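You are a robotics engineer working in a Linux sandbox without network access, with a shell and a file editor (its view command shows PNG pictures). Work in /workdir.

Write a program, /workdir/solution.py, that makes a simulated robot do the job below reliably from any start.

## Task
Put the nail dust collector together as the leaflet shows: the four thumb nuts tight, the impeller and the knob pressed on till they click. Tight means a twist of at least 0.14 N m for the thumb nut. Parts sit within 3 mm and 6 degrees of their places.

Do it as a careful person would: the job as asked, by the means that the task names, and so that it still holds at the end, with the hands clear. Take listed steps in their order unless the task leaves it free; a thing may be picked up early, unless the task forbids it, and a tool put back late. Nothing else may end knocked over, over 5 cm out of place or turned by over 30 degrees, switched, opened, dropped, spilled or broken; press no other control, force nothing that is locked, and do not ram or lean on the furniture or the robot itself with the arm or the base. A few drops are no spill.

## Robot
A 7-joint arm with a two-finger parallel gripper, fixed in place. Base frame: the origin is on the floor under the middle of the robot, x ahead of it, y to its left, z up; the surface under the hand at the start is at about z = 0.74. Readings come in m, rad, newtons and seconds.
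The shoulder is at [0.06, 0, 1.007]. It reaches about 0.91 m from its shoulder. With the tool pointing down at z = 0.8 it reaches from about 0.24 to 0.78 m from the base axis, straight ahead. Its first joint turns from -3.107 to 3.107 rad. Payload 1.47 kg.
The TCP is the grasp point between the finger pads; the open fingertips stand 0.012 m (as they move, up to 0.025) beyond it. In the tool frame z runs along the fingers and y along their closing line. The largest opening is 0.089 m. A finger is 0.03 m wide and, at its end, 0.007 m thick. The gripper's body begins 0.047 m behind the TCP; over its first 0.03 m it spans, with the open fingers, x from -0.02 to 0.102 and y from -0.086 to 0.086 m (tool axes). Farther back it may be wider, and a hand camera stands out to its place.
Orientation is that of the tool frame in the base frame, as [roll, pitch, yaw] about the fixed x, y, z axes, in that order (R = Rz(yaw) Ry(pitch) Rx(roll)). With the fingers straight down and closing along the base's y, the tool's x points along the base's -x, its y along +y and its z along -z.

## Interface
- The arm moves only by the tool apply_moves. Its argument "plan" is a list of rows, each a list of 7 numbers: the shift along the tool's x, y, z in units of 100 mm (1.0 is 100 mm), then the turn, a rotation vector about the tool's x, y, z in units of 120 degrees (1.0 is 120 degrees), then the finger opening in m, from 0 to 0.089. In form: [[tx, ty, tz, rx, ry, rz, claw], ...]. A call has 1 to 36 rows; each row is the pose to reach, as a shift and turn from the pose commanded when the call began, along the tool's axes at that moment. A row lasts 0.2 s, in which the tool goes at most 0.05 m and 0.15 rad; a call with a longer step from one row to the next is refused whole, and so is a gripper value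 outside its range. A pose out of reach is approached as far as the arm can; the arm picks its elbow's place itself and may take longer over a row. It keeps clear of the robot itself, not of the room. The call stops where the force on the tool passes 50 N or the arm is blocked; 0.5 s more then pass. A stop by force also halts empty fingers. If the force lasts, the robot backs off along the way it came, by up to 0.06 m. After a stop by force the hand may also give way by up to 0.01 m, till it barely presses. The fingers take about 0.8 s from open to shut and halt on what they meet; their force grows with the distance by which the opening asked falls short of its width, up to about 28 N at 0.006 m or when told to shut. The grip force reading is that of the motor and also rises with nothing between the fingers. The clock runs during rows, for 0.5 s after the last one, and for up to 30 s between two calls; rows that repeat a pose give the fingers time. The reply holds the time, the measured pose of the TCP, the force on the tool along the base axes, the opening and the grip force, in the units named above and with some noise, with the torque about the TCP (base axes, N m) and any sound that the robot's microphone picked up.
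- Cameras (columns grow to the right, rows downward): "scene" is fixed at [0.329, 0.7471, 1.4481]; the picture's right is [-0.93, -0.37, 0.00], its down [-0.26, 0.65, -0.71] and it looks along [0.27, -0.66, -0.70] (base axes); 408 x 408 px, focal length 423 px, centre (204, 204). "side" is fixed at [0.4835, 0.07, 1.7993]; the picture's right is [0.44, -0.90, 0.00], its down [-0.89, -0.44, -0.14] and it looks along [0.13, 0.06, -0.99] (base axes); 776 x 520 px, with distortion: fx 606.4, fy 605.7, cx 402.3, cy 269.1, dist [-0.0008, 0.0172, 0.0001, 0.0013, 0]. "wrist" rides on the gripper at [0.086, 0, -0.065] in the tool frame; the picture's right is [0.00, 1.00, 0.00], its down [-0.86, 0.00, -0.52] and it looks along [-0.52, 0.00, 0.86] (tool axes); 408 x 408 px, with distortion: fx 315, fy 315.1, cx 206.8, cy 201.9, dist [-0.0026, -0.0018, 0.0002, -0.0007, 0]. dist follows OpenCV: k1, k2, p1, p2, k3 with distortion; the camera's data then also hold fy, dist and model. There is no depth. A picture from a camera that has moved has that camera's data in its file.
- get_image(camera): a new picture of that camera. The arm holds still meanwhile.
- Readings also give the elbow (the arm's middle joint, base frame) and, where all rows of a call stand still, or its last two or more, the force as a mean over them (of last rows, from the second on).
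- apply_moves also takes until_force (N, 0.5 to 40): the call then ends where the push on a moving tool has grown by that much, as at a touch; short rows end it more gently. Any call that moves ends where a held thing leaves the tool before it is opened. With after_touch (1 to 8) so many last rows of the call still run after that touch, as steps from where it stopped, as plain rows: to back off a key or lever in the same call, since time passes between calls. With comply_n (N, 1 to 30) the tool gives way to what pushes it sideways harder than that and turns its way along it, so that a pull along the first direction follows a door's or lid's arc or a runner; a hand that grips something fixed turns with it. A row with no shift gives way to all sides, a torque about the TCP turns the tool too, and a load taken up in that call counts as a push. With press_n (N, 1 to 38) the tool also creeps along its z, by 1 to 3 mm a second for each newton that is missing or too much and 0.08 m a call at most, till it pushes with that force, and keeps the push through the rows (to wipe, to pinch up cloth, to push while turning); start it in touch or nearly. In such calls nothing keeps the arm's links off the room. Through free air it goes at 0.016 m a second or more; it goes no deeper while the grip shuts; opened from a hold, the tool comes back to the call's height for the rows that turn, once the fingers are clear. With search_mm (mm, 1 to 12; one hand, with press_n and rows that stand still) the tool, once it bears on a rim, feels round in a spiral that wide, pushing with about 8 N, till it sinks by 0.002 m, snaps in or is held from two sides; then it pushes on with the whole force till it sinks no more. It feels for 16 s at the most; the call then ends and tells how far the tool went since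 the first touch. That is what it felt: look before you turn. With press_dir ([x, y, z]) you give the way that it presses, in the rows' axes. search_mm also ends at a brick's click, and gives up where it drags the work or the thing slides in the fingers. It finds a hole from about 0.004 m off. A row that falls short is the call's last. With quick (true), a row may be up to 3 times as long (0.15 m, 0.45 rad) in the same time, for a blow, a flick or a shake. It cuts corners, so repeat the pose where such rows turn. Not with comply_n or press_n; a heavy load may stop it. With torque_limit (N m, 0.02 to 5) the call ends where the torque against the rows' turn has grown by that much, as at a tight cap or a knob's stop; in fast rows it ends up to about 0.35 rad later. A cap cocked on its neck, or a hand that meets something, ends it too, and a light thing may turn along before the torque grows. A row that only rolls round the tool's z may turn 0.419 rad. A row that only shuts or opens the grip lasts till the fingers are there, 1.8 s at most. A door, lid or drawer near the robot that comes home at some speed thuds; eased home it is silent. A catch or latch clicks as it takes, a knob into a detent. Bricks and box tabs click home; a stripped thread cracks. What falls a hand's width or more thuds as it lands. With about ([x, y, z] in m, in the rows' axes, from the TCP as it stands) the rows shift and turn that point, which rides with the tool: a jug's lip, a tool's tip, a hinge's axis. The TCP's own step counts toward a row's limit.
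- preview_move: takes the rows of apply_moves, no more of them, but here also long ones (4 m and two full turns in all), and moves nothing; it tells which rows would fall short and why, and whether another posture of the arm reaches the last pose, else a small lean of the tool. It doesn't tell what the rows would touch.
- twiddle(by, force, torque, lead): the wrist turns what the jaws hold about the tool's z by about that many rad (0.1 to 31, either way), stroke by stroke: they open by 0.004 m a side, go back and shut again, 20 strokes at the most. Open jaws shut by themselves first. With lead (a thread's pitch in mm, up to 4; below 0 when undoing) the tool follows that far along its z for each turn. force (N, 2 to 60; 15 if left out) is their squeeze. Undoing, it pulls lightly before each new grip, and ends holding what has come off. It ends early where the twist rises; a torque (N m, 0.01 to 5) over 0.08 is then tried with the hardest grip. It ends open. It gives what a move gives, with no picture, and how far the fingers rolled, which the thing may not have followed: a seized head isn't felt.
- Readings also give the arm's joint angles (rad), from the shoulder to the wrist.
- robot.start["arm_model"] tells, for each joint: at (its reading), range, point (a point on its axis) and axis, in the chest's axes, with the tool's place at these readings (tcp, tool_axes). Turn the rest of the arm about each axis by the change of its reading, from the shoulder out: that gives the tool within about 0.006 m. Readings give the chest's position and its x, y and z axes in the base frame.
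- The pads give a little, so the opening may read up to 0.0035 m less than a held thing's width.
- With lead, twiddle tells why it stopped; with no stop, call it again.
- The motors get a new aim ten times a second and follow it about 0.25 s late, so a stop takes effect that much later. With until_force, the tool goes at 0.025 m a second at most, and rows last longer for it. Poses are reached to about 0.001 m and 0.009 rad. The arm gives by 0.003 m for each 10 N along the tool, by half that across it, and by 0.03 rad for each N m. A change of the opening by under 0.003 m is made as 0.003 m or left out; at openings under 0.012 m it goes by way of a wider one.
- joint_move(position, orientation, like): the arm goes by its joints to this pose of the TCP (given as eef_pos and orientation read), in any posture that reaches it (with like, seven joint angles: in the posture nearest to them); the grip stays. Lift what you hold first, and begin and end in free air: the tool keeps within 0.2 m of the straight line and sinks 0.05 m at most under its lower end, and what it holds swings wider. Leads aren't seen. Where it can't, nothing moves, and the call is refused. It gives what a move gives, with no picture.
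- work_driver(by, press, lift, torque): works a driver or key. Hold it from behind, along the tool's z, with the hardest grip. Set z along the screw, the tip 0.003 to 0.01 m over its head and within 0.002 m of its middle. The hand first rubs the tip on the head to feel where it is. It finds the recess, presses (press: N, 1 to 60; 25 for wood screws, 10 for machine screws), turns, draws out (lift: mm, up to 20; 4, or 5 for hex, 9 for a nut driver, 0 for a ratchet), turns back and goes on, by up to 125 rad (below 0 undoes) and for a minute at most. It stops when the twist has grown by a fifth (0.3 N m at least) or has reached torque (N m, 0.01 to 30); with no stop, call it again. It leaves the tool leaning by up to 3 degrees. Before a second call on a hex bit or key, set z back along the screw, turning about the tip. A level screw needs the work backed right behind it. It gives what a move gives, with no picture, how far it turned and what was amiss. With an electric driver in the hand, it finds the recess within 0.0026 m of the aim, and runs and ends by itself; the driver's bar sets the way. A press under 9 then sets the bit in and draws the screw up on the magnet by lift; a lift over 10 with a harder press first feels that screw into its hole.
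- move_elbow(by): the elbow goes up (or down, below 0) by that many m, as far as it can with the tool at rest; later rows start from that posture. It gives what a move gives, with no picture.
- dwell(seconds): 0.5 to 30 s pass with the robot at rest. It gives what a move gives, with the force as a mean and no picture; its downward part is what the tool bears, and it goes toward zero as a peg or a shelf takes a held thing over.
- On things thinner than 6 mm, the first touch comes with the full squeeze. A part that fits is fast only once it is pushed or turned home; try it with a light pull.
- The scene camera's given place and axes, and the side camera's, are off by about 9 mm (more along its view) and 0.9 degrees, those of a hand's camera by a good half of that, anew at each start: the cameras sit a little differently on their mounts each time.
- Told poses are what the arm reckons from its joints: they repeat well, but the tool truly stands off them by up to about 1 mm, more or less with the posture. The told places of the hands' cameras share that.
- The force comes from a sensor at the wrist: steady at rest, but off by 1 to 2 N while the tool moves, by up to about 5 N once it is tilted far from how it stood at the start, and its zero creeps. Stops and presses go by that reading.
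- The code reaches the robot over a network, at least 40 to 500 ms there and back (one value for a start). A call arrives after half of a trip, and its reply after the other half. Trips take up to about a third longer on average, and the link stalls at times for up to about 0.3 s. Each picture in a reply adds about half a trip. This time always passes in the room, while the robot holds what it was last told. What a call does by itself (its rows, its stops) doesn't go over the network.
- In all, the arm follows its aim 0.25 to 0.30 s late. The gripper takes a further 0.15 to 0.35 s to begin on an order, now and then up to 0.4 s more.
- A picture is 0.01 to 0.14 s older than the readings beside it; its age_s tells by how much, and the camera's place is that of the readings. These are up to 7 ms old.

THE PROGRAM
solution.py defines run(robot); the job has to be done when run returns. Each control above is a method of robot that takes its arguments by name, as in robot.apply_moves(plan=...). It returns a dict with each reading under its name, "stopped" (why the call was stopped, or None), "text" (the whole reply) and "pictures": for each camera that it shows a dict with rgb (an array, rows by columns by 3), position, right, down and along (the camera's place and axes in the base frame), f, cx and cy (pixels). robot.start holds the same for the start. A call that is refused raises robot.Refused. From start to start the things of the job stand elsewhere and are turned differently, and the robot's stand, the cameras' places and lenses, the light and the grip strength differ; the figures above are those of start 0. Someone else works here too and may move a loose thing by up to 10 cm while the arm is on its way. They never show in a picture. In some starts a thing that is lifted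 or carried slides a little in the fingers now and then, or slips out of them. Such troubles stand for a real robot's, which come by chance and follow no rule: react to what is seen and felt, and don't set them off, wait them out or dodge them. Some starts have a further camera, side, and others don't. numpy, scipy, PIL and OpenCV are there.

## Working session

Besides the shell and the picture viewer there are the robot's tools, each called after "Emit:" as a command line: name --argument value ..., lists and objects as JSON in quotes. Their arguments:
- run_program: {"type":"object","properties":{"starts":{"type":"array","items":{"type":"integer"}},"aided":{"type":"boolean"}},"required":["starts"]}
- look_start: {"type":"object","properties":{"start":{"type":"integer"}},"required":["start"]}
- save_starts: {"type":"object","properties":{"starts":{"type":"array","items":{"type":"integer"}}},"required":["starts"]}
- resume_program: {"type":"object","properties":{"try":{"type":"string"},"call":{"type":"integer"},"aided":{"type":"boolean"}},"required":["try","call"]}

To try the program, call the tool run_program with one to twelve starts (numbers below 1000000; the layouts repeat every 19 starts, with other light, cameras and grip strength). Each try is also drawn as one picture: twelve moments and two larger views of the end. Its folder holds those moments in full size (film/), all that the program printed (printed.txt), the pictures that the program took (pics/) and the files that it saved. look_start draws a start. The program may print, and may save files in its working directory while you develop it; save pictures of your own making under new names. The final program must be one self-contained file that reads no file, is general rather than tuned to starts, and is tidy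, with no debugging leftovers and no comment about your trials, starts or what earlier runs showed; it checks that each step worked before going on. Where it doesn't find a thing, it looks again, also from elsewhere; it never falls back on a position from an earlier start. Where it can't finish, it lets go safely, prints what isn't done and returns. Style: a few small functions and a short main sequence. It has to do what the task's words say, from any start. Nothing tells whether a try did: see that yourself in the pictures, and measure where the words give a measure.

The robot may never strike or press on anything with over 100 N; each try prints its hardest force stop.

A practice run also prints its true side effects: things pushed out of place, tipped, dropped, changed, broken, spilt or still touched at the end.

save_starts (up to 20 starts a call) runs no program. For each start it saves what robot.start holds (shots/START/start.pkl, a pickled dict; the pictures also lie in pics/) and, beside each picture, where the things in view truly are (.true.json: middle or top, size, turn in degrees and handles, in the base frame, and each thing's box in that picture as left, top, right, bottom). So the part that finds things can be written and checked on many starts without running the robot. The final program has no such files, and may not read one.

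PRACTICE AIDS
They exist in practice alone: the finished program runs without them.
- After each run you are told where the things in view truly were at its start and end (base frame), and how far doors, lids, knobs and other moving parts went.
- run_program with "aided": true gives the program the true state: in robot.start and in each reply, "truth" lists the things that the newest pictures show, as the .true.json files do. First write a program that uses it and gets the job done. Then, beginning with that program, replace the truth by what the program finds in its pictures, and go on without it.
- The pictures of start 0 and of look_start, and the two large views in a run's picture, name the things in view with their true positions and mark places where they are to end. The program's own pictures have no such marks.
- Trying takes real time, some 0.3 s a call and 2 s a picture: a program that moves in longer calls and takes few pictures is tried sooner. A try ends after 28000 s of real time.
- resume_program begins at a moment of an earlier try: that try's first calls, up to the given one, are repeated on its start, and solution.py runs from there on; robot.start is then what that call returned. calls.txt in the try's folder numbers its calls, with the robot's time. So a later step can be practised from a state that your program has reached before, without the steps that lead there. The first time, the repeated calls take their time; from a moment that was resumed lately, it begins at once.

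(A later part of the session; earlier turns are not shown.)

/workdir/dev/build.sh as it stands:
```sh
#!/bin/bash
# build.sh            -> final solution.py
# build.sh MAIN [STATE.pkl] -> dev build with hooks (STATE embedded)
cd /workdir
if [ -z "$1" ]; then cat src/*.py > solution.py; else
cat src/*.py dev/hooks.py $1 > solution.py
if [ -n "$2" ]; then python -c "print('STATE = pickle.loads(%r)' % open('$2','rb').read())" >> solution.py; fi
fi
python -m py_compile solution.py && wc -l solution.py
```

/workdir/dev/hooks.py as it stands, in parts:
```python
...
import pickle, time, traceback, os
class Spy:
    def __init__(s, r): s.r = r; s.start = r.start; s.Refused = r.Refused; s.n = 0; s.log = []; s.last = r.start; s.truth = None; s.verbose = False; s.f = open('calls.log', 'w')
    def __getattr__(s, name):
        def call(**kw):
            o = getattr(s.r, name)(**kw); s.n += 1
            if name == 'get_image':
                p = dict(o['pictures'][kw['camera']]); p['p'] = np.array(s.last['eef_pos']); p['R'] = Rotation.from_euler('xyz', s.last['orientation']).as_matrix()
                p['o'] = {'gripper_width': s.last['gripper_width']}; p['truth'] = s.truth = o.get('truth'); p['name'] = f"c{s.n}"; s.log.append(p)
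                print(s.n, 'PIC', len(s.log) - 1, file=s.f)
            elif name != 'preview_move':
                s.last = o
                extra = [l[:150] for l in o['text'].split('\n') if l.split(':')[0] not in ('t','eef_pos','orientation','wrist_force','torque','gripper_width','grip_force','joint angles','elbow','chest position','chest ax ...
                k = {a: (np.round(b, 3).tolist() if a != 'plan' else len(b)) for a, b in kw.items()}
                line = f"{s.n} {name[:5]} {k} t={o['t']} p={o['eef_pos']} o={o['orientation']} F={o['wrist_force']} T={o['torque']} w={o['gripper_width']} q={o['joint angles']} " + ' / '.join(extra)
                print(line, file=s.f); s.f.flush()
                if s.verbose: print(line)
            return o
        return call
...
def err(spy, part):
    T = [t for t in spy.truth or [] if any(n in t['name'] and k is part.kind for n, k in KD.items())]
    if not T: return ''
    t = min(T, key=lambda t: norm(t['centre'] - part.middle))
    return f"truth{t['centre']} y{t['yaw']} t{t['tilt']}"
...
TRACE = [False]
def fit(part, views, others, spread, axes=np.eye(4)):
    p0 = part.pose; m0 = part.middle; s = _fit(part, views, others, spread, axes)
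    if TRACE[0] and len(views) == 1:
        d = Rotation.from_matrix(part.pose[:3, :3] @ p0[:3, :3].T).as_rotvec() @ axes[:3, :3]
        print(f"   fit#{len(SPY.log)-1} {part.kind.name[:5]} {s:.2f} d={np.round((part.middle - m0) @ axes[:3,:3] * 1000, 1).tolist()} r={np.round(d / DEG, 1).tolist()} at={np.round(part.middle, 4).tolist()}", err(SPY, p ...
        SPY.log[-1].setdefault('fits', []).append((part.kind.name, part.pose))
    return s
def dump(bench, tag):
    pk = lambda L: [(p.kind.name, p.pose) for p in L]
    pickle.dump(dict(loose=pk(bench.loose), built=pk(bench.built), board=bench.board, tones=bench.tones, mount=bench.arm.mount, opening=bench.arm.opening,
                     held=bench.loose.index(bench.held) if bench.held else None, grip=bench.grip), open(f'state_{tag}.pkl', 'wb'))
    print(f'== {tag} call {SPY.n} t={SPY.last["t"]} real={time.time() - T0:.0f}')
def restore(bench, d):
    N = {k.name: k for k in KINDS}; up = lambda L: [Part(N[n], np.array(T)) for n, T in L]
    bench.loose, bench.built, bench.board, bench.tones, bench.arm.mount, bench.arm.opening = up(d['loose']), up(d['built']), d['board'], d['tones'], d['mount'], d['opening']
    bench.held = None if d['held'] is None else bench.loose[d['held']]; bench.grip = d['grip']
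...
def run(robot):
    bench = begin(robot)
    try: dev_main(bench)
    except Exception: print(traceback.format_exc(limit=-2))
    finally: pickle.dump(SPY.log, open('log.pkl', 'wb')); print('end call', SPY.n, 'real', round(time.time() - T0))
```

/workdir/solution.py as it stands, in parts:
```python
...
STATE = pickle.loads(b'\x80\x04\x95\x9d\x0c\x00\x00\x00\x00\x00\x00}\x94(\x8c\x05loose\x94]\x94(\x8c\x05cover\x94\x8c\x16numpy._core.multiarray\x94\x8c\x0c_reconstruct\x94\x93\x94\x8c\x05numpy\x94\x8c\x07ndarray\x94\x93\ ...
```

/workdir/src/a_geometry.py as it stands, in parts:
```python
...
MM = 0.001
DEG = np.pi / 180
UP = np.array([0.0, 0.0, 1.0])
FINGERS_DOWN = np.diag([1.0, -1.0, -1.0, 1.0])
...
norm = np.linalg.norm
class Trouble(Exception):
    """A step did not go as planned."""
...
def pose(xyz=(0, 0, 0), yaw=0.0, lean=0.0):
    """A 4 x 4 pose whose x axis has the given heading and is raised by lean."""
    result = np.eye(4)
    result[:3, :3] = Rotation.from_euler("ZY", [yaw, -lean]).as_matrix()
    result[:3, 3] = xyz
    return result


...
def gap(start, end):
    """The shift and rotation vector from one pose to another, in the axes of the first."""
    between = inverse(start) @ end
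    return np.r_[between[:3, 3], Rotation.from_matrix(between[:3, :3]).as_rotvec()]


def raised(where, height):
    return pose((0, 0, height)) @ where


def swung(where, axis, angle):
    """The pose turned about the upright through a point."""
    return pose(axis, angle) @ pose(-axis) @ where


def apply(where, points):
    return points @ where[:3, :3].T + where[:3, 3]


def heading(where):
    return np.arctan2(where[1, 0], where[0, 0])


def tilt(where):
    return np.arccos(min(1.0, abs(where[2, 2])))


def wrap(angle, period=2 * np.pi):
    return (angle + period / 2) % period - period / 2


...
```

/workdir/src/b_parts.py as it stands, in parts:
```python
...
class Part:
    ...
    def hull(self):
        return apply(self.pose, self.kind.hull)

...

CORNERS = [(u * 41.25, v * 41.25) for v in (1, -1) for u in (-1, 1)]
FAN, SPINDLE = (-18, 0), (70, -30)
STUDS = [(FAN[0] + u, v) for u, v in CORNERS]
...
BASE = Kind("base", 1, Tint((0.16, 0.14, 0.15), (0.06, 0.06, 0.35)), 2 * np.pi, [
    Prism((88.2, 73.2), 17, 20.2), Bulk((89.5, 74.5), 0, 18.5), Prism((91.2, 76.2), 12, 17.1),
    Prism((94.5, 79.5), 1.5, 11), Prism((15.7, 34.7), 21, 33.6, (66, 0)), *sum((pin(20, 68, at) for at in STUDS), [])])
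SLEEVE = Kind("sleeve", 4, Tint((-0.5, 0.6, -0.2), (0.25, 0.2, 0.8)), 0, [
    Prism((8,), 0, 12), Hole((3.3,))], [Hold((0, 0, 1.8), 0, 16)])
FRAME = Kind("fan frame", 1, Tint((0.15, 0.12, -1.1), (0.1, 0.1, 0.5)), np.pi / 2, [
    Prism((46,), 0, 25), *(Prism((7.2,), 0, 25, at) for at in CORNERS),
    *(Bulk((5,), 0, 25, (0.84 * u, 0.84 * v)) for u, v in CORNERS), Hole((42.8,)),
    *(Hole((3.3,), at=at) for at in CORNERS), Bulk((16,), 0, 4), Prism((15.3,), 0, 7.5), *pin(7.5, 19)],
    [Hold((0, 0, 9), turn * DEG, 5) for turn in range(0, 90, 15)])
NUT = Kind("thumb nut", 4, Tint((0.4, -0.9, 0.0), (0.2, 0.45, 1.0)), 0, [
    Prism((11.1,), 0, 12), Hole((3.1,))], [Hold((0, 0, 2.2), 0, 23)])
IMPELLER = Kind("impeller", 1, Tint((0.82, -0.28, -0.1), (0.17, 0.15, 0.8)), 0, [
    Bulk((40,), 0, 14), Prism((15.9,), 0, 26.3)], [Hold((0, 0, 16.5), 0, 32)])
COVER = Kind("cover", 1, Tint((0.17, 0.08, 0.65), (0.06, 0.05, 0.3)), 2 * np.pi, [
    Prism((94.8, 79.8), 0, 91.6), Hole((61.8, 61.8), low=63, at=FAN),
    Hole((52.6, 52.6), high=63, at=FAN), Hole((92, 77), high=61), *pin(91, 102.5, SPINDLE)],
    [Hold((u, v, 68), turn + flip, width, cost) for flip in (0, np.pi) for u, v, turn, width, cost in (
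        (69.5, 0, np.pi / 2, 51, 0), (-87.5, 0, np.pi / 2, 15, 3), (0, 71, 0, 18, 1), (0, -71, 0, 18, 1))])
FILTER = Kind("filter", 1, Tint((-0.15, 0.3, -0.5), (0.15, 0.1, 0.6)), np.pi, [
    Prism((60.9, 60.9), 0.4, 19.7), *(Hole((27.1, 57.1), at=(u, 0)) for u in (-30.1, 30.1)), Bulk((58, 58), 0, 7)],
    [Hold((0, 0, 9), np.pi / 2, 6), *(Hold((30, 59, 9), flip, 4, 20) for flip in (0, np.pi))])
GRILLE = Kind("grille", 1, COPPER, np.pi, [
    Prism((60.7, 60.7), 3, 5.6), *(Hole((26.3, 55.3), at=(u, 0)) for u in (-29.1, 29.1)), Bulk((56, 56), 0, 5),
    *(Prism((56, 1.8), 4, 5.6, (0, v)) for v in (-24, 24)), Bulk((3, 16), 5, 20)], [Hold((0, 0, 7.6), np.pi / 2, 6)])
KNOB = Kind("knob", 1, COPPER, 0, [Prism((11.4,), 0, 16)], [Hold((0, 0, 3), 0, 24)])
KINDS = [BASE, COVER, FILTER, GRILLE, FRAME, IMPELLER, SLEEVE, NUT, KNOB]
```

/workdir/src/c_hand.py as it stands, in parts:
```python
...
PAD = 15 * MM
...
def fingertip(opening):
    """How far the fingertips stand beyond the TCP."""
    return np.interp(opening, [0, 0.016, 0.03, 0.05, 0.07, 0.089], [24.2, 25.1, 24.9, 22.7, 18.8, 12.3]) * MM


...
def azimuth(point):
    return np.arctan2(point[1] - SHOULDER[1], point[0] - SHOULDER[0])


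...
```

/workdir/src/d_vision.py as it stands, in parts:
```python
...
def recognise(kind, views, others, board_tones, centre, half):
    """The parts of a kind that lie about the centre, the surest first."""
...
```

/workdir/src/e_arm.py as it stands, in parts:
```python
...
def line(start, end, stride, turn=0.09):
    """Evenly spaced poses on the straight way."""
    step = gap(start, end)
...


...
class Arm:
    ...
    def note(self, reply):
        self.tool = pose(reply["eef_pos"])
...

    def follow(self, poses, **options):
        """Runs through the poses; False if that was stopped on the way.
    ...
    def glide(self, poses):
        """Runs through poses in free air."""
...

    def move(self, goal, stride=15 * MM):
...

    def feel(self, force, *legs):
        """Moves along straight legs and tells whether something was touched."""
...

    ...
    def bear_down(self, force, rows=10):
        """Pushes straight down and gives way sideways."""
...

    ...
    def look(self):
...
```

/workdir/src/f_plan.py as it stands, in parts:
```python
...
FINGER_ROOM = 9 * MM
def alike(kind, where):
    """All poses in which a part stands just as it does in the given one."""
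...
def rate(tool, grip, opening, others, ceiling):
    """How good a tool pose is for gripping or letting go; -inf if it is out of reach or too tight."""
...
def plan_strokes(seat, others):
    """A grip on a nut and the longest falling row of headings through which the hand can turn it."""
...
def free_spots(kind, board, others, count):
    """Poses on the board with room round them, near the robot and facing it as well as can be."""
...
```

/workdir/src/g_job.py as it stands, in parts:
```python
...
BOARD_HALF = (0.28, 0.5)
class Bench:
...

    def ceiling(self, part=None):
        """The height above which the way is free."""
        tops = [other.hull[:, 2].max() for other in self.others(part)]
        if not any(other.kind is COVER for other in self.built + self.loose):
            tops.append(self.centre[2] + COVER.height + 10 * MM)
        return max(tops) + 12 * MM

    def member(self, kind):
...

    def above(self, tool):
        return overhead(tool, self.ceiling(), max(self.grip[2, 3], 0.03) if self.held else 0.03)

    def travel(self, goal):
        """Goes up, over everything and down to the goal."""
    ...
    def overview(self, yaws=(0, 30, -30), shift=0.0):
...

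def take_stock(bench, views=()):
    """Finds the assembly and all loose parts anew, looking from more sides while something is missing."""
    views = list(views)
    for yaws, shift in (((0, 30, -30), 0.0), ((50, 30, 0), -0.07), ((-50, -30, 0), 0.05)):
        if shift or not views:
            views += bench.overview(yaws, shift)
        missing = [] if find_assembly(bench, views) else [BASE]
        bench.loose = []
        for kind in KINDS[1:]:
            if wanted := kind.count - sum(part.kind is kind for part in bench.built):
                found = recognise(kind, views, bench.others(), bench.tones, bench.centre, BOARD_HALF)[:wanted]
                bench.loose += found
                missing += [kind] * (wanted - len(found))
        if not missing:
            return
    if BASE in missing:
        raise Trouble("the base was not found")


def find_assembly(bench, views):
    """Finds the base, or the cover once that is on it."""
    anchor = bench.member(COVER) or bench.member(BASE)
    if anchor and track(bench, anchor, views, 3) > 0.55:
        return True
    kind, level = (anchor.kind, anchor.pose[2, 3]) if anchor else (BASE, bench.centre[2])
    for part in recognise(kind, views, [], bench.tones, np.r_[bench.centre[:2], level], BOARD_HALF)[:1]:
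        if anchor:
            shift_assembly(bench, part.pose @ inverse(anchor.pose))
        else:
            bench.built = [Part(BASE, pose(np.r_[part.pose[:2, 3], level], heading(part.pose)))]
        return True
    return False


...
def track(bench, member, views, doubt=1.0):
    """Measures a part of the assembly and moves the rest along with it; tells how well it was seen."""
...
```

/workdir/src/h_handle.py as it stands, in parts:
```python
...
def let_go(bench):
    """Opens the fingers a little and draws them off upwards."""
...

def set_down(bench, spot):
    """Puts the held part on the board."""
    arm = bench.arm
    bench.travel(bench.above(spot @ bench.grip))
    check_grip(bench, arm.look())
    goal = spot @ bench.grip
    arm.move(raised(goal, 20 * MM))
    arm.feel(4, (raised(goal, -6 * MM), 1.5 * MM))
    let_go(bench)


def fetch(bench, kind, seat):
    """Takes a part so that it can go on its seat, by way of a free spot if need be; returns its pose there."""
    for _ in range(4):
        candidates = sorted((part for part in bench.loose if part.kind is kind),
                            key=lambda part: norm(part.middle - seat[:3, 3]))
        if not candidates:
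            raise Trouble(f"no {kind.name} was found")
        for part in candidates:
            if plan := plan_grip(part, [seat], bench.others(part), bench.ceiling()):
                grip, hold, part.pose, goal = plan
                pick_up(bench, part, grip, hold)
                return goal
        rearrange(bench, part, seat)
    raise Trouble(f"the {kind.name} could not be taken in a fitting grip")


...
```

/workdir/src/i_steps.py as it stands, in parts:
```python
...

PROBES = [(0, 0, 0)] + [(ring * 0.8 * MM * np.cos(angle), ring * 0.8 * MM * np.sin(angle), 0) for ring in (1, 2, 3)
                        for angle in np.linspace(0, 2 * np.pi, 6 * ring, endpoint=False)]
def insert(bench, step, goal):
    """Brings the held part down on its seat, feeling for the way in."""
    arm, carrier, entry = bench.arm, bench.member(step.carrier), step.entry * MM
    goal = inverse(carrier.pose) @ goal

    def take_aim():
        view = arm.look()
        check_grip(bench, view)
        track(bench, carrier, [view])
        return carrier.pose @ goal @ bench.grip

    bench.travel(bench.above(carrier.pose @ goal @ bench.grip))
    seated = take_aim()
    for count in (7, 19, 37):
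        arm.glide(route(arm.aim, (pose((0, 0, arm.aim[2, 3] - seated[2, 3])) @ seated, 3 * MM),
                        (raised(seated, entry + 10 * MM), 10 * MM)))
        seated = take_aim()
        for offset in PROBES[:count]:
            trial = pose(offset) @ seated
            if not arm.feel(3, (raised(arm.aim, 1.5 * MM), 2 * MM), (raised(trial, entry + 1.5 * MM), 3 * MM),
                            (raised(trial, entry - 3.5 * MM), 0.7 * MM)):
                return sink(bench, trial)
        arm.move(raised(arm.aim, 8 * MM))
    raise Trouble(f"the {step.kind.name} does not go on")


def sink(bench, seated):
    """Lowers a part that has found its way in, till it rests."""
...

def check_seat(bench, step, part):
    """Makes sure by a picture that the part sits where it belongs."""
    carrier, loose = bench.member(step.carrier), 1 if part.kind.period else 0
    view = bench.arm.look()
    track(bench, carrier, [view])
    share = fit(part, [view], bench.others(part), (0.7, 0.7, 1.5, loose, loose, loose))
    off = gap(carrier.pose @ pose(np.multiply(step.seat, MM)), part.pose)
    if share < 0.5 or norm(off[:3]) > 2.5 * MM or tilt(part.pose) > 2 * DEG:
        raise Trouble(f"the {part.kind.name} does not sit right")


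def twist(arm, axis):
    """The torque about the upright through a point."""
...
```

Emit:
resume_program --try "014_start2" --call 188 --aided true

```text
start 2: the program ran to its end; ended at 641 s after 112 calls; force stops 0; side effects: dc nut is still touched; picture: runs/015_start2/film.png
truly, at the start (base frame, m): damper sleeve middle [0.631, 0.374, 0.754], turned 79.0 degrees; damper sleeve middle [0.638, 0.342, 0.754], turned -90.0 degrees; damper sleeve middle [0.642, 0.208, 0.754], turned -87.0 degrees; damper sleeve middle [0.638, 0.252, 0.754], turned -90.0 degrees; fan frame middle [0.614, 0.622, 0.76], turned -48.0 degrees; collector cover middle [0.778, 0.537, 0.799], turned -90.0 degrees; pleated filter middle [0.761, 0.072, 0.758], turned 118.0 degrees; intake grille middle [0.575, 0.057, 0.758], turned -5.0 degrees; thumb nut middle [0.583, 0.387, 0.754], turned -90.0 degrees; thumb nut middle [0.583, 0.342, 0.754], turned -90.0 degrees; thumb nut middle [0.583, 0.297, 0.754], turned -90.0 degrees; thumb nut middle [0.587, 0.159, 0.754], turned 123.0 degrees; impeller middle [0.593, 0.457, 0.761], turned -90.0 degrees; speed knob middle [0.632, 0.162, 0.756], turned -134.0 degrees
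truly, at the end (base frame, m): damper sleeve middle [0.809, 0.361, 0.774], turned 43.0 degrees; damper sleeve middle [0.81, 0.28, 0.774], turned -165.0 degrees; damper sleeve middle [0.727, 0.28, 0.774], turned -148.0 degrees; damper sleeve middle [0.728, 0.362, 0.774], turned -150.0 degrees; fan frame middle [0.768, 0.321, 0.792], turned -90.0 degrees; collector cover middle [0.778, 0.537, 0.799], turned -90.0 degrees; pleated filter middle [0.761, 0.072, 0.758], turned 118.0 degrees; intake grille middle [0.575, 0.057, 0.758], turned -5.0 degrees; thumb nut middle [0.583, 0.387, 0.754], turned -90.0 degrees; thumb nut middle [0.809, 0.362, 0.811], turned -161.0 degrees; thumb nut middle [0.583, 0.297, 0.754], turned -90.0 degrees; thumb nut middle [0.587, 0.159, 0.754], turned 123.0 degrees; impeller middle [0.593, 0.457, 0.761], turned -90.0 degrees; speed knob middle [0.632, 0.162, 0.756], turned -134.0 degrees; collector base middle [0.768, 0.303, 0.782], turned -90.0 degrees; collector work board middle [0.703, 0.302, 0.744], turned -90.0 degrees
39.0 55.75614905241604 -4.2438509475839545
   0.0 w=0.0231 push=-2.2 F=[-0.8 -0.8  1.7] tw=-0.017 
   1.0 w=0.0224 push=-0.1 F=[ 3.9  0.6 -0.2] tw=0.030 
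   2.1 w=0.0239 push=1.5 F=[ 1.6 -2.3  0.7] tw=0.036 
   3.1 w=0.0237 push=0.1 F=[ 0.  -2.7  1.4] tw=0.065 
   4.2 w=0.0224 push=1.0 F=[-0.2 -1.3  0.7] tw=0.008 
   5.2 w=0.0239 push=-1.6 F=[-0.9 -0.8 -0.1] tw=-0.015 
   6.3 w=0.0237 push=-2.2 F=[-5.  -2.9  1.3] tw=0.057 
   7.3 w=0.0224 push=-0.3 F=[-0.9 -1.1 -0.2] tw=0.004 
   8.4 w=0.0239 push=-0.6 F=[ 0.3 -0.1 -0.2] tw=0.021 
   9.4 w=0.0237 push=-1.8 F=[ 2.6  1.5 -0.4] tw=0.071 
   10.5 w=0.0224 push=-0.0 F=[-0.2 -0.5 -0.1] tw=0.023 
   11.5 w=0.0239 push=-1.2 F=[ 1.2 -1.3 -0.2] tw=0.018 
   12.6 w=0.0237 push=0.5 F=[3.7 0.7 0.2] tw=0.057 
   13.6 w=0.0224 push=0.1 F=[ 0.4 -1.7  0.2] tw=-0.009 
   14.7 w=0.0239 push=-0.4 F=[ 0.5 -1.9  0.2] tw=0.072 
   15.7 w=0.0237 push=0.4 F=[ 1.3 -1.8 -0.1] tw=0.032 
   16.8 w=0.0224 push=0.0 F=[ 1.6 -2.1  0. ] tw=-0.017 
   17.8 w=0.0239 push=0.8 F=[-0.4 -1.6  1.7] tw=0.050 
   18.8 w=0.0237 push=-0.7 F=[-0.8 -0.4  0.5] tw=-0.008 
   19.9 w=0.0224 push=-1.8 F=[-0.7 -0.1  1.9] tw=-0.040 
   20.9 w=0.0239 push=-1.6 F=[-0.6 -0.2  0. ] tw=0.001 
   22.0 w=0.0237 push=-2.2 F=[-1.   0.9 -0.3] tw=-0.055 
   23.0 w=0.0224 push=-1.5 F=[-0.8 -0.6 -0.4] tw=0.043 
   24.1 w=0.0239 push=-1.9 F=[ 0.  -0.6 -0.1] tw=-0.007 
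   25.1 w=0.0237 push=-0.8 F=[ 1.3 -2.8 -0.3] tw=0.014 
   26.2 w=0.0224 push=0.1 F=[3.2 1.3 0.1] tw=0.013 
   27.2 w=0.0239 push=-0.0 F=[-0.9 -0.6  0.2] tw=-0.027 
   28.3 w=0.0237 push=-0.7 F=[ 3.   2.4 -0.3] tw=0.008 
   29.3 w=0.0224 push=0.1 F=[ 1.5 -1.9  0.2] tw=0.016 
   30.4 w=0.0239 push=-0.1 F=[ 0.9 -2.9 -0.3] tw=0.046 
   31.4 w=0.0237 push=0.1 F=[ 1.4 -2.1  1. ] tw=0.034 
   32.5 w=0.0224 push=-0.5 F=[ 0.6 -2.5  0.2] tw=0.056 
   33.5 w=0.0239 push=-0.8 F=[ 1.5 -1.9  0.9] tw=-0.017 
   34.6 w=0.0237 push=-0.7 F=[ 0.6 -2.3  0. ] tw=-0.008 
   35.6 w=0.0224 push=0.4 F=[ 1.3 -2.3  0. ] tw=0.025 
   36.7 w=0.0239 push=0.1 F=[ 1.  -2.8  0.1] tw=0.138 
   37.7 w=0.0237 push=0.6 F=[-0.2  0.7  0.3] tw=-0.043 stopped in row 3: the torque grew by the amount asked; the commanded pose is now the measured one
== 5 call 112 t=641.2 real=1478
end call 112 real 1478
```

```bash
cd /workdir && for d in runs/011_*; do echo $d $(stat -c '%y' $d/solution.py $d/printed.txt $d/log.pkl $d/film.png | cut -c12-19) $(tail -1 $d/calls.txt); done; tail -8 runs/015_start2/calls.log | cut -c1-250; tail -1 runs/015_start2/calls.txt; nproc; ps aux --sort=-%cpu | head -5 | cut -c1-150
```

```text
runs/011_start10 08:49:39 08:49:39 08:50:34 00:00:00 45 50.1 s get_image
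runs/011_start13 08:49:52 08:49:52 08:50:49 00:00:00 45 53.8 s get_image
runs/011_start17 08:49:40 08:49:40 08:50:54 00:00:00 45 69.8 s get_image
runs/011_start2 08:49:40 08:49:40 08:50:50 00:00:00 45 60.0 s get_image
runs/011_start3 08:49:51 08:49:51 08:51:05 00:00:00 45 69.4 s get_image
runs/011_start6 08:49:39 08:49:40 08:50:47 00:00:00 45 60.9 s get_image
105 apply {'plan': 1} t=618.2 p=[0.8066, 0.3569, 0.8365] o=[-3.138, -0.681, 0.969] F=[0.4, -0.5, -0.1] T=[0.12, 0.03, 0.04] w=0.0224 q=[0.147, 1.225, 0.529, 0.85, -0.073, 0.583, -0.714] mean force: [-0.08, -0.54, 0.13]
106 apply {'plan': 27, 'torque_limit': 0.15} t=624.3 p=[0.8043, 0.362, 0.8361] o=[3.14, -0.682, -0.075] F=[1.2, -2.8, 0.2] T=[0.12, 0.05, 0.03] w=0.0224 q=[0.707, 1.204, -0.424, 0.85, -0.075, 0.583, 0.784] 
107 apply {'plan': 10} t=627.4 p=[0.8066, 0.3571, 0.8364] o=[-3.14, -0.681, 0.972] F=[0.1, -0.6, 0.0] T=[0.07, 0.02, 0.04] w=0.0317 q=[0.148, 1.229, 0.529, 0.845, -0.077, 0.588, -0.716] 
108 apply {'plan': 1} t=628.8 p=[0.8064, 0.3573, 0.8364] o=[-3.138, -0.681, 0.971] F=[0.3, -0.5, -0.2] T=[0.11, 0.04, 0.05] w=0.0239 q=[0.148, 1.227, 0.529, 0.845, -0.075, 0.586, -0.714] mean force: [0.06, -0.61, -0.12]
109 apply {'plan': 27, 'torque_limit': 0.15} t=634.9 p=[0.8044, 0.3617, 0.8365] o=[3.141, -0.68, -0.07] F=[1.1, -3.4, 0.1] T=[0.18, 0.06, 0.16] w=0.0239 q=[0.703, 1.203, -0.419, 0.853, -0.075, 0.579, 0.775] 
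110 apply {'plan': 10} t=638.0 p=[0.8071, 0.3568, 0.836] o=[3.14, -0.681, 0.972] F=[-0.2, -0.5, -0.1] T=[0.07, -0.03, 0.01] w=0.032 q=[0.148, 1.229, 0.529, 0.846, -0.08, 0.583, -0.712] 
111 apply {'plan': 1} t=639.5 p=[0.8066, 0.3578, 0.8361] o=[3.14, -0.681, 0.972] F=[0.3, -0.9, 0.0] T=[0.12, 0.0, 0.01] w=0.0237 q=[0.148, 1.227, 0.529, 0.85, -0.08, 0.581, -0.71] mean force: [0.09, -0.71, 0.03]
112 apply {'plan': 27, 'torque_limit': 0.15} t=641.2 p=[0.8063, 0.358, 0.8361] o=[3.14, -0.681, 0.881] F=[-0.4, 0.2, 0.2] T=[0.06, -0.01, -0.03] w=0.0237 q=[0.169, 1.182, 0.468, 0.929, -0.084, 0.496, -0.59] stopped in row 3: the torque grew by the am
300 641.2 s apply_moves
2
USER       PID %CPU %MEM    VSZ   RSS TTY      STAT START   TIME COMMAND
root      2281  0.2  0.0      0     0 ?        I    09:12   0:13 [kdamond.0]
root         1  0.2  0.3  65288 12980 ?        S<Ll 07:39   0:28 /process_api --firecracker-init --addr 0.0.0.0:2024 --max-ws-buffer-size 32768 --bloc
root      2550  0.0  0.0      0     0 ?        I    09:33   0:00 [kworker/0:2-virtio_vsock]
```

```bash
cd /workdir
cat > dev/m5.py <<'EOF'
def dev_main(bench):
    restore(bench, STATE); arm = bench.arm; arm.opening = 0
    nut = bench.built[-1]; axis = np.r_[nut.pose[:2, 3], .805]; t0 = arm.tool
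    for a in [0, .03, .06, .09, .12, .15, .18, .21, .25, .3, .35, .4, .5, .6, .7, .8, .9, 1.0]:
        arm.follow(line(arm.aim, swung(t0, axis, -a), .01, .04))
        tw = [twist(arm, axis)]; F = [arm.force]
        for _ in range(2): arm.note(SPY.dwell(seconds=.5)); tw.append(twist(arm, axis)); F.append(arm.force)
        print(a, round(heading(t0) - heading(arm.tool), 3), np.round(tw, 2), np.round(np.mean(F, 0), 1), arm.width, arm.sounds)
        if arm.sounds: break
    print(SPY.last['text'])
EOF
dev/build.sh dev/m5.py runs/015_start2/state_5.pkl
```

```text
1088 solution.py
```

Emit:
resume_program --try "015_start2" --call 299

```text
start 2: the program ran to its end; ended at 702 s after 54 calls; force stops 0; side effects: dc nut is still touched; picture: runs/016_start2/film.png
truly, at the start (base frame, m): damper sleeve middle [0.631, 0.374, 0.754], turned 79.0 degrees; damper sleeve middle [0.638, 0.342, 0.754], turned -90.0 degrees; damper sleeve middle [0.642, 0.208, 0.754], turned -87.0 degrees; damper sleeve middle [0.638, 0.252, 0.754], turned -90.0 degrees; fan frame middle [0.614, 0.622, 0.76], turned -48.0 degrees; collector cover middle [0.778, 0.537, 0.799], turned -90.0 degrees; pleated filter middle [0.761, 0.072, 0.758], turned 118.0 degrees; intake grille middle [0.575, 0.057, 0.758], turned -5.0 degrees; thumb nut middle [0.583, 0.387, 0.754], turned -90.0 degrees; thumb nut middle [0.583, 0.342, 0.754], turned -90.0 degrees; thumb nut middle [0.583, 0.297, 0.754], turned -90.0 degrees; thumb nut middle [0.587, 0.159, 0.754], turned 123.0 degrees; impeller middle [0.593, 0.457, 0.761], turned -90.0 degrees; speed knob middle [0.632, 0.162, 0.756], turned -134.0 degrees
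truly, at the end (base frame, m): damper sleeve middle [0.809, 0.361, 0.774], turned 43.0 degrees; damper sleeve middle [0.809, 0.28, 0.774], turned -165.0 degrees; damper sleeve middle [0.727, 0.363, 0.774], turned -150.0 degrees; fan frame middle [0.768, 0.322, 0.792], turned -90.0 degrees; collector cover middle [0.778, 0.537, 0.799], turned -90.0 degrees; pleated filter middle [0.761, 0.072, 0.758], turned 118.0 degrees; intake grille middle [0.575, 0.057, 0.758], turned -5.0 degrees; thumb nut middle [0.583, 0.387, 0.754], turned -90.0 degrees; thumb nut middle [0.809, 0.362, 0.811], turned -177.0 degrees; thumb nut middle [0.583, 0.297, 0.754], turned -90.0 degrees; thumb nut middle [0.587, 0.159, 0.754], turned 123.0 degrees; impeller middle [0.593, 0.457, 0.761], turned -90.0 degrees; speed knob middle [0.632, 0.162, 0.756], turned -134.0 degrees; collector base middle [0.768, 0.303, 0.782], turned -90.0 degrees; collector work board middle [0.703, 0.302, 0.744], turned -90.0 degrees; collector leaflet middle [1.048, 0.301, 0.873], turned -81.0 degrees
0 -0.0 [0.03 0.03 0.04] [ 0.7 -1.   0.3] 0.0237 
0.03 0.024 [0.13 0.08 0.08] [ 0.8 -0.8  0.4] 0.0237 
0.06 0.068 [0.17 0.12 0.08] [ 0.9 -0.6  0.3] 0.0237 
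0.09 0.084 [0.18 0.09 0.08] [ 0.5 -0.5  0. ] 0.0237 
0.12 0.119 [0.2  0.07 0.13] [ 0.6 -0.4  0.4] 0.0237 
0.15 0.143 [0.21 0.16 0.12] [ 0.7 -1.2  0.5] 0.0237 
0.18 0.18 [0.24 0.18 0.15] [ 0.2 -0.9  0.3] 0.0237 
0.21 0.215 [0.31 0.17 0.16] [ 1.1 -0.9  0.2] 0.0239 
0.25 0.25 [0.23 0.16 0.14] [ 0.2 -1.1  0.2] 0.0239 
0.3 0.302 [0.25 0.2  0.16] [ 0.3 -1.  -0.1] 0.0239 
0.35 0.347 [0.3  0.15 0.11] [ 0.5 -1.1  0.2] 0.0239 
0.4 0.403 [0.23 0.17 0.13] [ 3.9 -0.5  0.2] 0.0239 
0.5 0.496 [0.19 0.16 0.14] [ 2.2 -2.4 -0. ] 0.0239 
0.6 0.602 [0.14 0.05 0.05] [ 2.3 -2.9  0.5] 0.0237 
0.7 0.712 [ 0.03 -0.06  0.  ] [ 4.2 -2.3  0.2] 0.0229 
0.8 0.792 [0.23 0.16 0.18] [ 1.2 -5.1  0.1] 0.0224 
0.9 0.895 [0.37 0.24 0.34] [ 0.8 -5.8  0.6] 0.0224 
1.0 1.002 [0.46 0.42 0.14] [ 1.3 -6.3  0.8] 0.0229 
t: 701.8
eef_pos: [0.8051, 0.362, 0.836]
orientation: [3.135, -0.683, -0.03]
wrist_force: [0.3, -6.5, 1.3]
mean force: [1.31, -6.14, 0.74]
torque: [-0.13, 0.11, 0.11]
gripper_width: 0.0229
grip_force: 28.1
joint angles: [0.695, 1.19, -0.398, 0.876, -0.082, 0.55, 0.735]
elbow: [0.2961, 0.17, 1.0709]
chest position: [0.0002, -0.0001, 1.007]
chest axes: [[1.0, 0.0, 0.0], [0.0, 1.0, 0.0001], [0.0, -0.0001, 1.0]]
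end call 54 real 296
```

```bash
cd /workdir
python - <<'EOF'
p='/workdir/src/b_parts.py'; s=open(p).read()
s=s.replace("CORNERS = [(u * 41.25, v * 41.25) for v in (1, -1) for u in (-1, 1)]","CORNERS = [(u * 41.25, v * 41.25) for u, v in ((-1, 1), (1, -1), (1, 1), (-1, -1))]")
open(p,'w').write(s)
p='/workdir/src/g_job.py'; s=open(p).read()
a=s.index('def take_stock'); b=s.index('def find_assembly')
s=s[:a]+'''def take_stock(bench, views=()):
    """Finds the assembly and all loose parts anew, looking from more sides while something is missing."""
    views, known = list(views), bench.loose
    for yaws, shift in (((0, 30, -30), 0.0), ((50, 30, 0), -0.07), ((-50, -30, 0), 0.05)):
        if shift or not views:
            views += bench.overview(yaws, shift)
        bench.loose = []
        based = find_assembly(bench, views)
        bench.loose = [part for part in known if fit(part, views, bench.built, (1, 1, 0.5, 0.5, 0.5, 0.5)) > 0.7]
        for kind in KINDS[1:]:
            if wanted := bench.missing(kind):
                bench.loose += recognise(kind, views, bench.others(), bench.tones, bench.centre, BOARD_HALF)[:wanted]
        if based and not any(map(bench.missing, KINDS)):
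            return
    if not based:
        raise Trouble("the base was not found")


'''+s[b:]
s=s.replace('''    def above(self, tool):''','''    def missing(self, kind):
        return kind.count - sum(part.kind is kind for part in self.built + self.loose)

    def above(self, tool):''')
s=s.replace('''    def ceiling(self, part=None):
        """The height above which the way is free."""
        tops = [other.hull[:, 2].max() for other in self.others(part)]
        if not any(other.kind is COVER for other in self.built + self.loose):
''','''    def ceiling(self):
        """The height above which the way is free."""
        tops = [other.hull[:, 2].max() for other in self.others()]
        if self.missing(COVER):
''')
open(p,'w').write(s)

p='/workdir/src/h_handle.py'; s=open(p).read()
a=s.index('def set_down'); b=s.index('def fetch')
s=s[:a]+'''def set_down(bench, spot):
    """Puts the held part on the board."""
    goal = spot @ bench.grip
    bench.travel(raised(goal, 25 * MM))
    bench.arm.feel(4, (raised(goal, -8 * MM), 1.5 * MM))
    let_go(bench)


def empty_hand(bench):
    """Puts a held part on a free spot, and takes the fingers up from whatever they are at."""
    arm, part = bench.arm, bench.held
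    arm.follow([arm.aim] * 3)
    if part and arm.width > 2 * MM:
        others, opening = bench.others(), arm.width + FINGER_ROOM
        spots = [where for spot in free_spots(part.kind, bench.board, others, 5) for where in alike(part.kind, spot)]
        set_down(bench, max(spots, key=lambda spot: rate(spot @ bench.grip, bench.grip, opening, others, bench.ceiling())))
    bench.held = None
    if arm.opening == 0 and arm.width > 2 * MM:
        arm.grip(arm.width + FINGER_ROOM)
    arm.follow(line(arm.aim, bench.above(arm.aim), 6 * MM))


'''+s[b:]
open(p,'w').write(s)

p='/workdir/src/i_steps.py'; s=open(p).read()
a=s.index('def check_seat')
s=s[:a]+'''def check_seat(bench, step, part, sunk=0):
    """Makes sure by a picture that the part sits where it belongs."""
    carrier, loose = bench.member(step.carrier), 1 if part.kind.period else 0
    view = bench.arm.look()
    track(bench, carrier, [view])
    share = fit(part, [view], bench.others(part), (0.7, 0.7, 1.5, loose, loose, loose))
    off = gap(raised(step.place(bench), -sunk * MM), part.pose)
    if share < 0.5 or norm(off[:3]) > 2.5 * MM or tilt(part.pose) > 2 * DEG:
        raise Trouble(f"the {part.kind.name} does not sit right")


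def put_on(bench, step):
    """Fetches the step's part and puts it on its seat."""
    goal = fetch(bench, step.kind, step.place(bench))
    part, bench.arm.sounds = bench.held, ""
    insert(bench, step, goal)
    let_go(bench)
    check_seat(bench, step, part)
    bench.loose.remove(part)
    bench.built.append(part)


def tighten(bench, step):
    """Screws the nut down, stroke by stroke, till it has twice stood a firm twist."""
    arm, nut, seat = bench.arm, bench.built[-1], raised(step.place(bench), -THREAD * MM)
    grip, first, last = plan_strokes(seat, bench.others(nut))
    axis, room = seat[:3, 3], NUT.holds[0].width * MM + FINGER_ROOM

    def at(yaw):
        return pose(axis + UP * (yaw - last) * 0.2 * MM, yaw) @ grip

    def sweep(start, end):
        return [at(yaw) for yaw in np.linspace(start, end, int(abs(end - start) / 0.135) + 2)[1:]]

    arm.opening = room
    bench.travel(raised(at(first), 25 * MM))
    if arm.feel(5, (at(first), 3 * MM)):
        raise Trouble("the fingers met something at the thumb nut")
    firm = 0
    for _ in range(int(60 / (first - last)) + 3):
        arm.opening, slack = 0.0, arm.force
        firm = 0 if arm.follow([arm.aim] + sweep(first, last), torque_limit=TWIST) else firm + 1
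        axis = axis + (arm.force - slack) * (1, 1, 0) * 0.04 * MM
        if firm == 2 or arm.width < 18 * MM:
            break
        arm.opening = room
        arm.glide([arm.aim] + sweep(first - abs(wrap(heading(arm.aim) - first)), first))
    arm.grip(room)
    arm.move(raised(arm.aim, 35 * MM), 6 * MM)
    if firm < 2:
        raise Trouble("the thumb nut does not get tight")
    nut.pose = seat
    check_seat(bench, step, nut, THREAD)


def press_home(bench, step):
    """Pushes on the part's top with shut fingers, harder and harder till it clicks."""
    arm, part = bench.arm, bench.built[-1]
    top, others = apply(step.place(bench), UP * part.kind.height), bench.others(part)
    tools = [pose(top, azimuth(top) + yaw * DEG, lean) @ FINGERS_DOWN @ pose((PAD * (lean > 0), 0, -fingertip(0)))
             for lean in LEANS for yaw in (0, 30, -30)]
    tool = max(tools, key=lambda tool: rate(tool, np.eye(4), 0, others, bench.ceiling()) - tilt(tool) / (5 * DEG))
    if "snap" not in arm.sounds:
        arm.grip(0)
        bench.travel(raised(tool, 8 * MM))
        if not arm.feel(3, (raised(tool, -4 * MM), MM)):
            raise Trouble(f"the {part.kind.name} was not met")
        for force in (12, 25, 38):
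            if "snap" not in arm.sounds:
                arm.bear_down(force)
        for _ in range(6):
            if "snap" not in arm.sounds and arm.force[2] < 46:
                arm.follow([raised(arm.aim, -0.7 * MM)])
        arm.follow(line(arm.aim, raised(arm.aim, 45 * MM), 4 * MM))
    if "snap" not in arm.sounds:
        raise Trouble(f"the {part.kind.name} does not click")


@dataclass
class Step:
    """A part, the part that carries it, its seat on that and how far above it the two first meet (mm)."""
    kind: Kind
    carrier: Kind
    seat: tuple
    entry: float
    fasten: object = None

    def place(self, bench):
        return bench.member(self.carrier).pose @ pose(np.multiply(self.seat, MM))


STEPS = [*(Step(SLEEVE, BASE, (*at, 20), 48) for at in STUDS),
         Step(FRAME, BASE, (*FAN, 32), 36),
         *(Step(NUT, BASE, (*at, 57 + THREAD), 5, tighten) for at in STUDS),
         Step(IMPELLER, FRAME, (0, 0, 9.5), 9.5, press_home),
         Step(COVER, BASE, (0, 0, 12), 8),
         Step(FILTER, COVER, (*FAN, 64), 28),
         Step(GRILLE, COVER, (*FAN, 84), 8),
         Step(KNOB, COVER, (*SPINDLE, 93), 10, press_home)]


def persist(bench, action, *details):
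    """Does something, and again from a fresh look at the board as long as it goes wrong."""
    for attempt in range(6):
        try:
            if attempt and bench.built:
                empty_hand(bench)
                take_stock(bench)
            return action(bench, *details)
        except (Trouble, bench.arm.robot.Refused) as trouble:
            print(f"Trying again: {trouble}.")
    raise Trouble("it went wrong too often")
'''
s=s.replace("PROBES = ","THREAD = 6\nTWIST = 0.2\nPROBES = ",1)
s=s.replace("if not arm.feel(3, (raised(arm.aim, 1.5 * MM)","if not arm.feel(3, (raised(arm.aim, 1.5 * MM)")
s=s.replace('''                return sink(bench, trial)
''','''                return sink(bench, trial)
            if arm.width < 2 * MM:
                raise Trouble(f"the {step.kind.name} has slipped out")
''')
open(p,'w').write(s)

p='/workdir/dev/hooks.py'; s=open(p).read()
s=s.replace('''err(SPY, part))''','''err(SPY, part), file=SPY.f)''')
s=s.replace('''    print(f'== {tag} call {SPY.n} t={SPY.last["t"]} real={time.time() - T0:.0f}')''','''    print(f'== {tag} call {SPY.n} t={SPY.last["t"]} real={time.time() - T0:.0f}', file=SPY.f); print(f'{tag}@{SPY.n}', end=' ')''')
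s=s.replace("class Spy:","""_print = print
def print(*a, **k):
    _print(*a, **k)
    if 'file' not in k and 'end' not in k: _print('>>', *a, file=SPY.f)
class Spy:""")
s=s.replace("finally: pickle.dump(SPY.log, open('log.pkl', 'wb')); print('end call', SPY.n, 'real', round(time.time() - T0))","finally: pickle.dump(SPY.log, open('log.pkl', 'wb')); print('end call', SPY.n, 'real', round(time.time() - T0)); SPY.f.flush()")
s+='''def job(bench, indices):
    TRACE[0] = True
    for i in indices:
        step = STEPS[i]; persist(bench, put_on, step)
        if step.fasten: dump(bench, f'{i}a'); persist(bench, step.fasten, step)
        dump(bench, i)
    empty_hand(bench)
'''
open(p,'w').write(s)
EOF
cat > dev/m6.py <<'EOF'
def dev_main(bench):
    persist(bench, get_ready); dump(bench, 'r')
    job(bench, [0, 1, 2, 3, 4, 9, 10, 11, 12, 13])
EOF
dev/build.sh dev/m6.py; sed -n '/^def insert/,/^def sink/p' src/i_steps.py | tail -15
```

```text
1148 solution.py
        arm.glide(route(arm.aim, (pose((0, 0, arm.aim[2, 3] - seated[2, 3])) @ seated, 3 * MM),
                        (raised(seated, entry + 10 * MM), 10 * MM)))
        seated = take_aim()
        for offset in PROBES[:count]:
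            trial = pose(offset) @ seated
            if not arm.feel(3, (raised(arm.aim, 1.5 * MM), 2 * MM), (raised(trial, entry + 1.5 * MM), 3 * MM),
                            (raised(trial, entry - 3.5 * MM), 0.7 * MM)):
                return sink(bench, trial)
            if arm.width < 2 * MM:
                raise Trouble(f"the {step.kind.name} has slipped out")
        arm.move(raised(arm.aim, 8 * MM))
    raise Trouble(f"the {step.kind.name} does not go on")


def sink(bench, seated):
```

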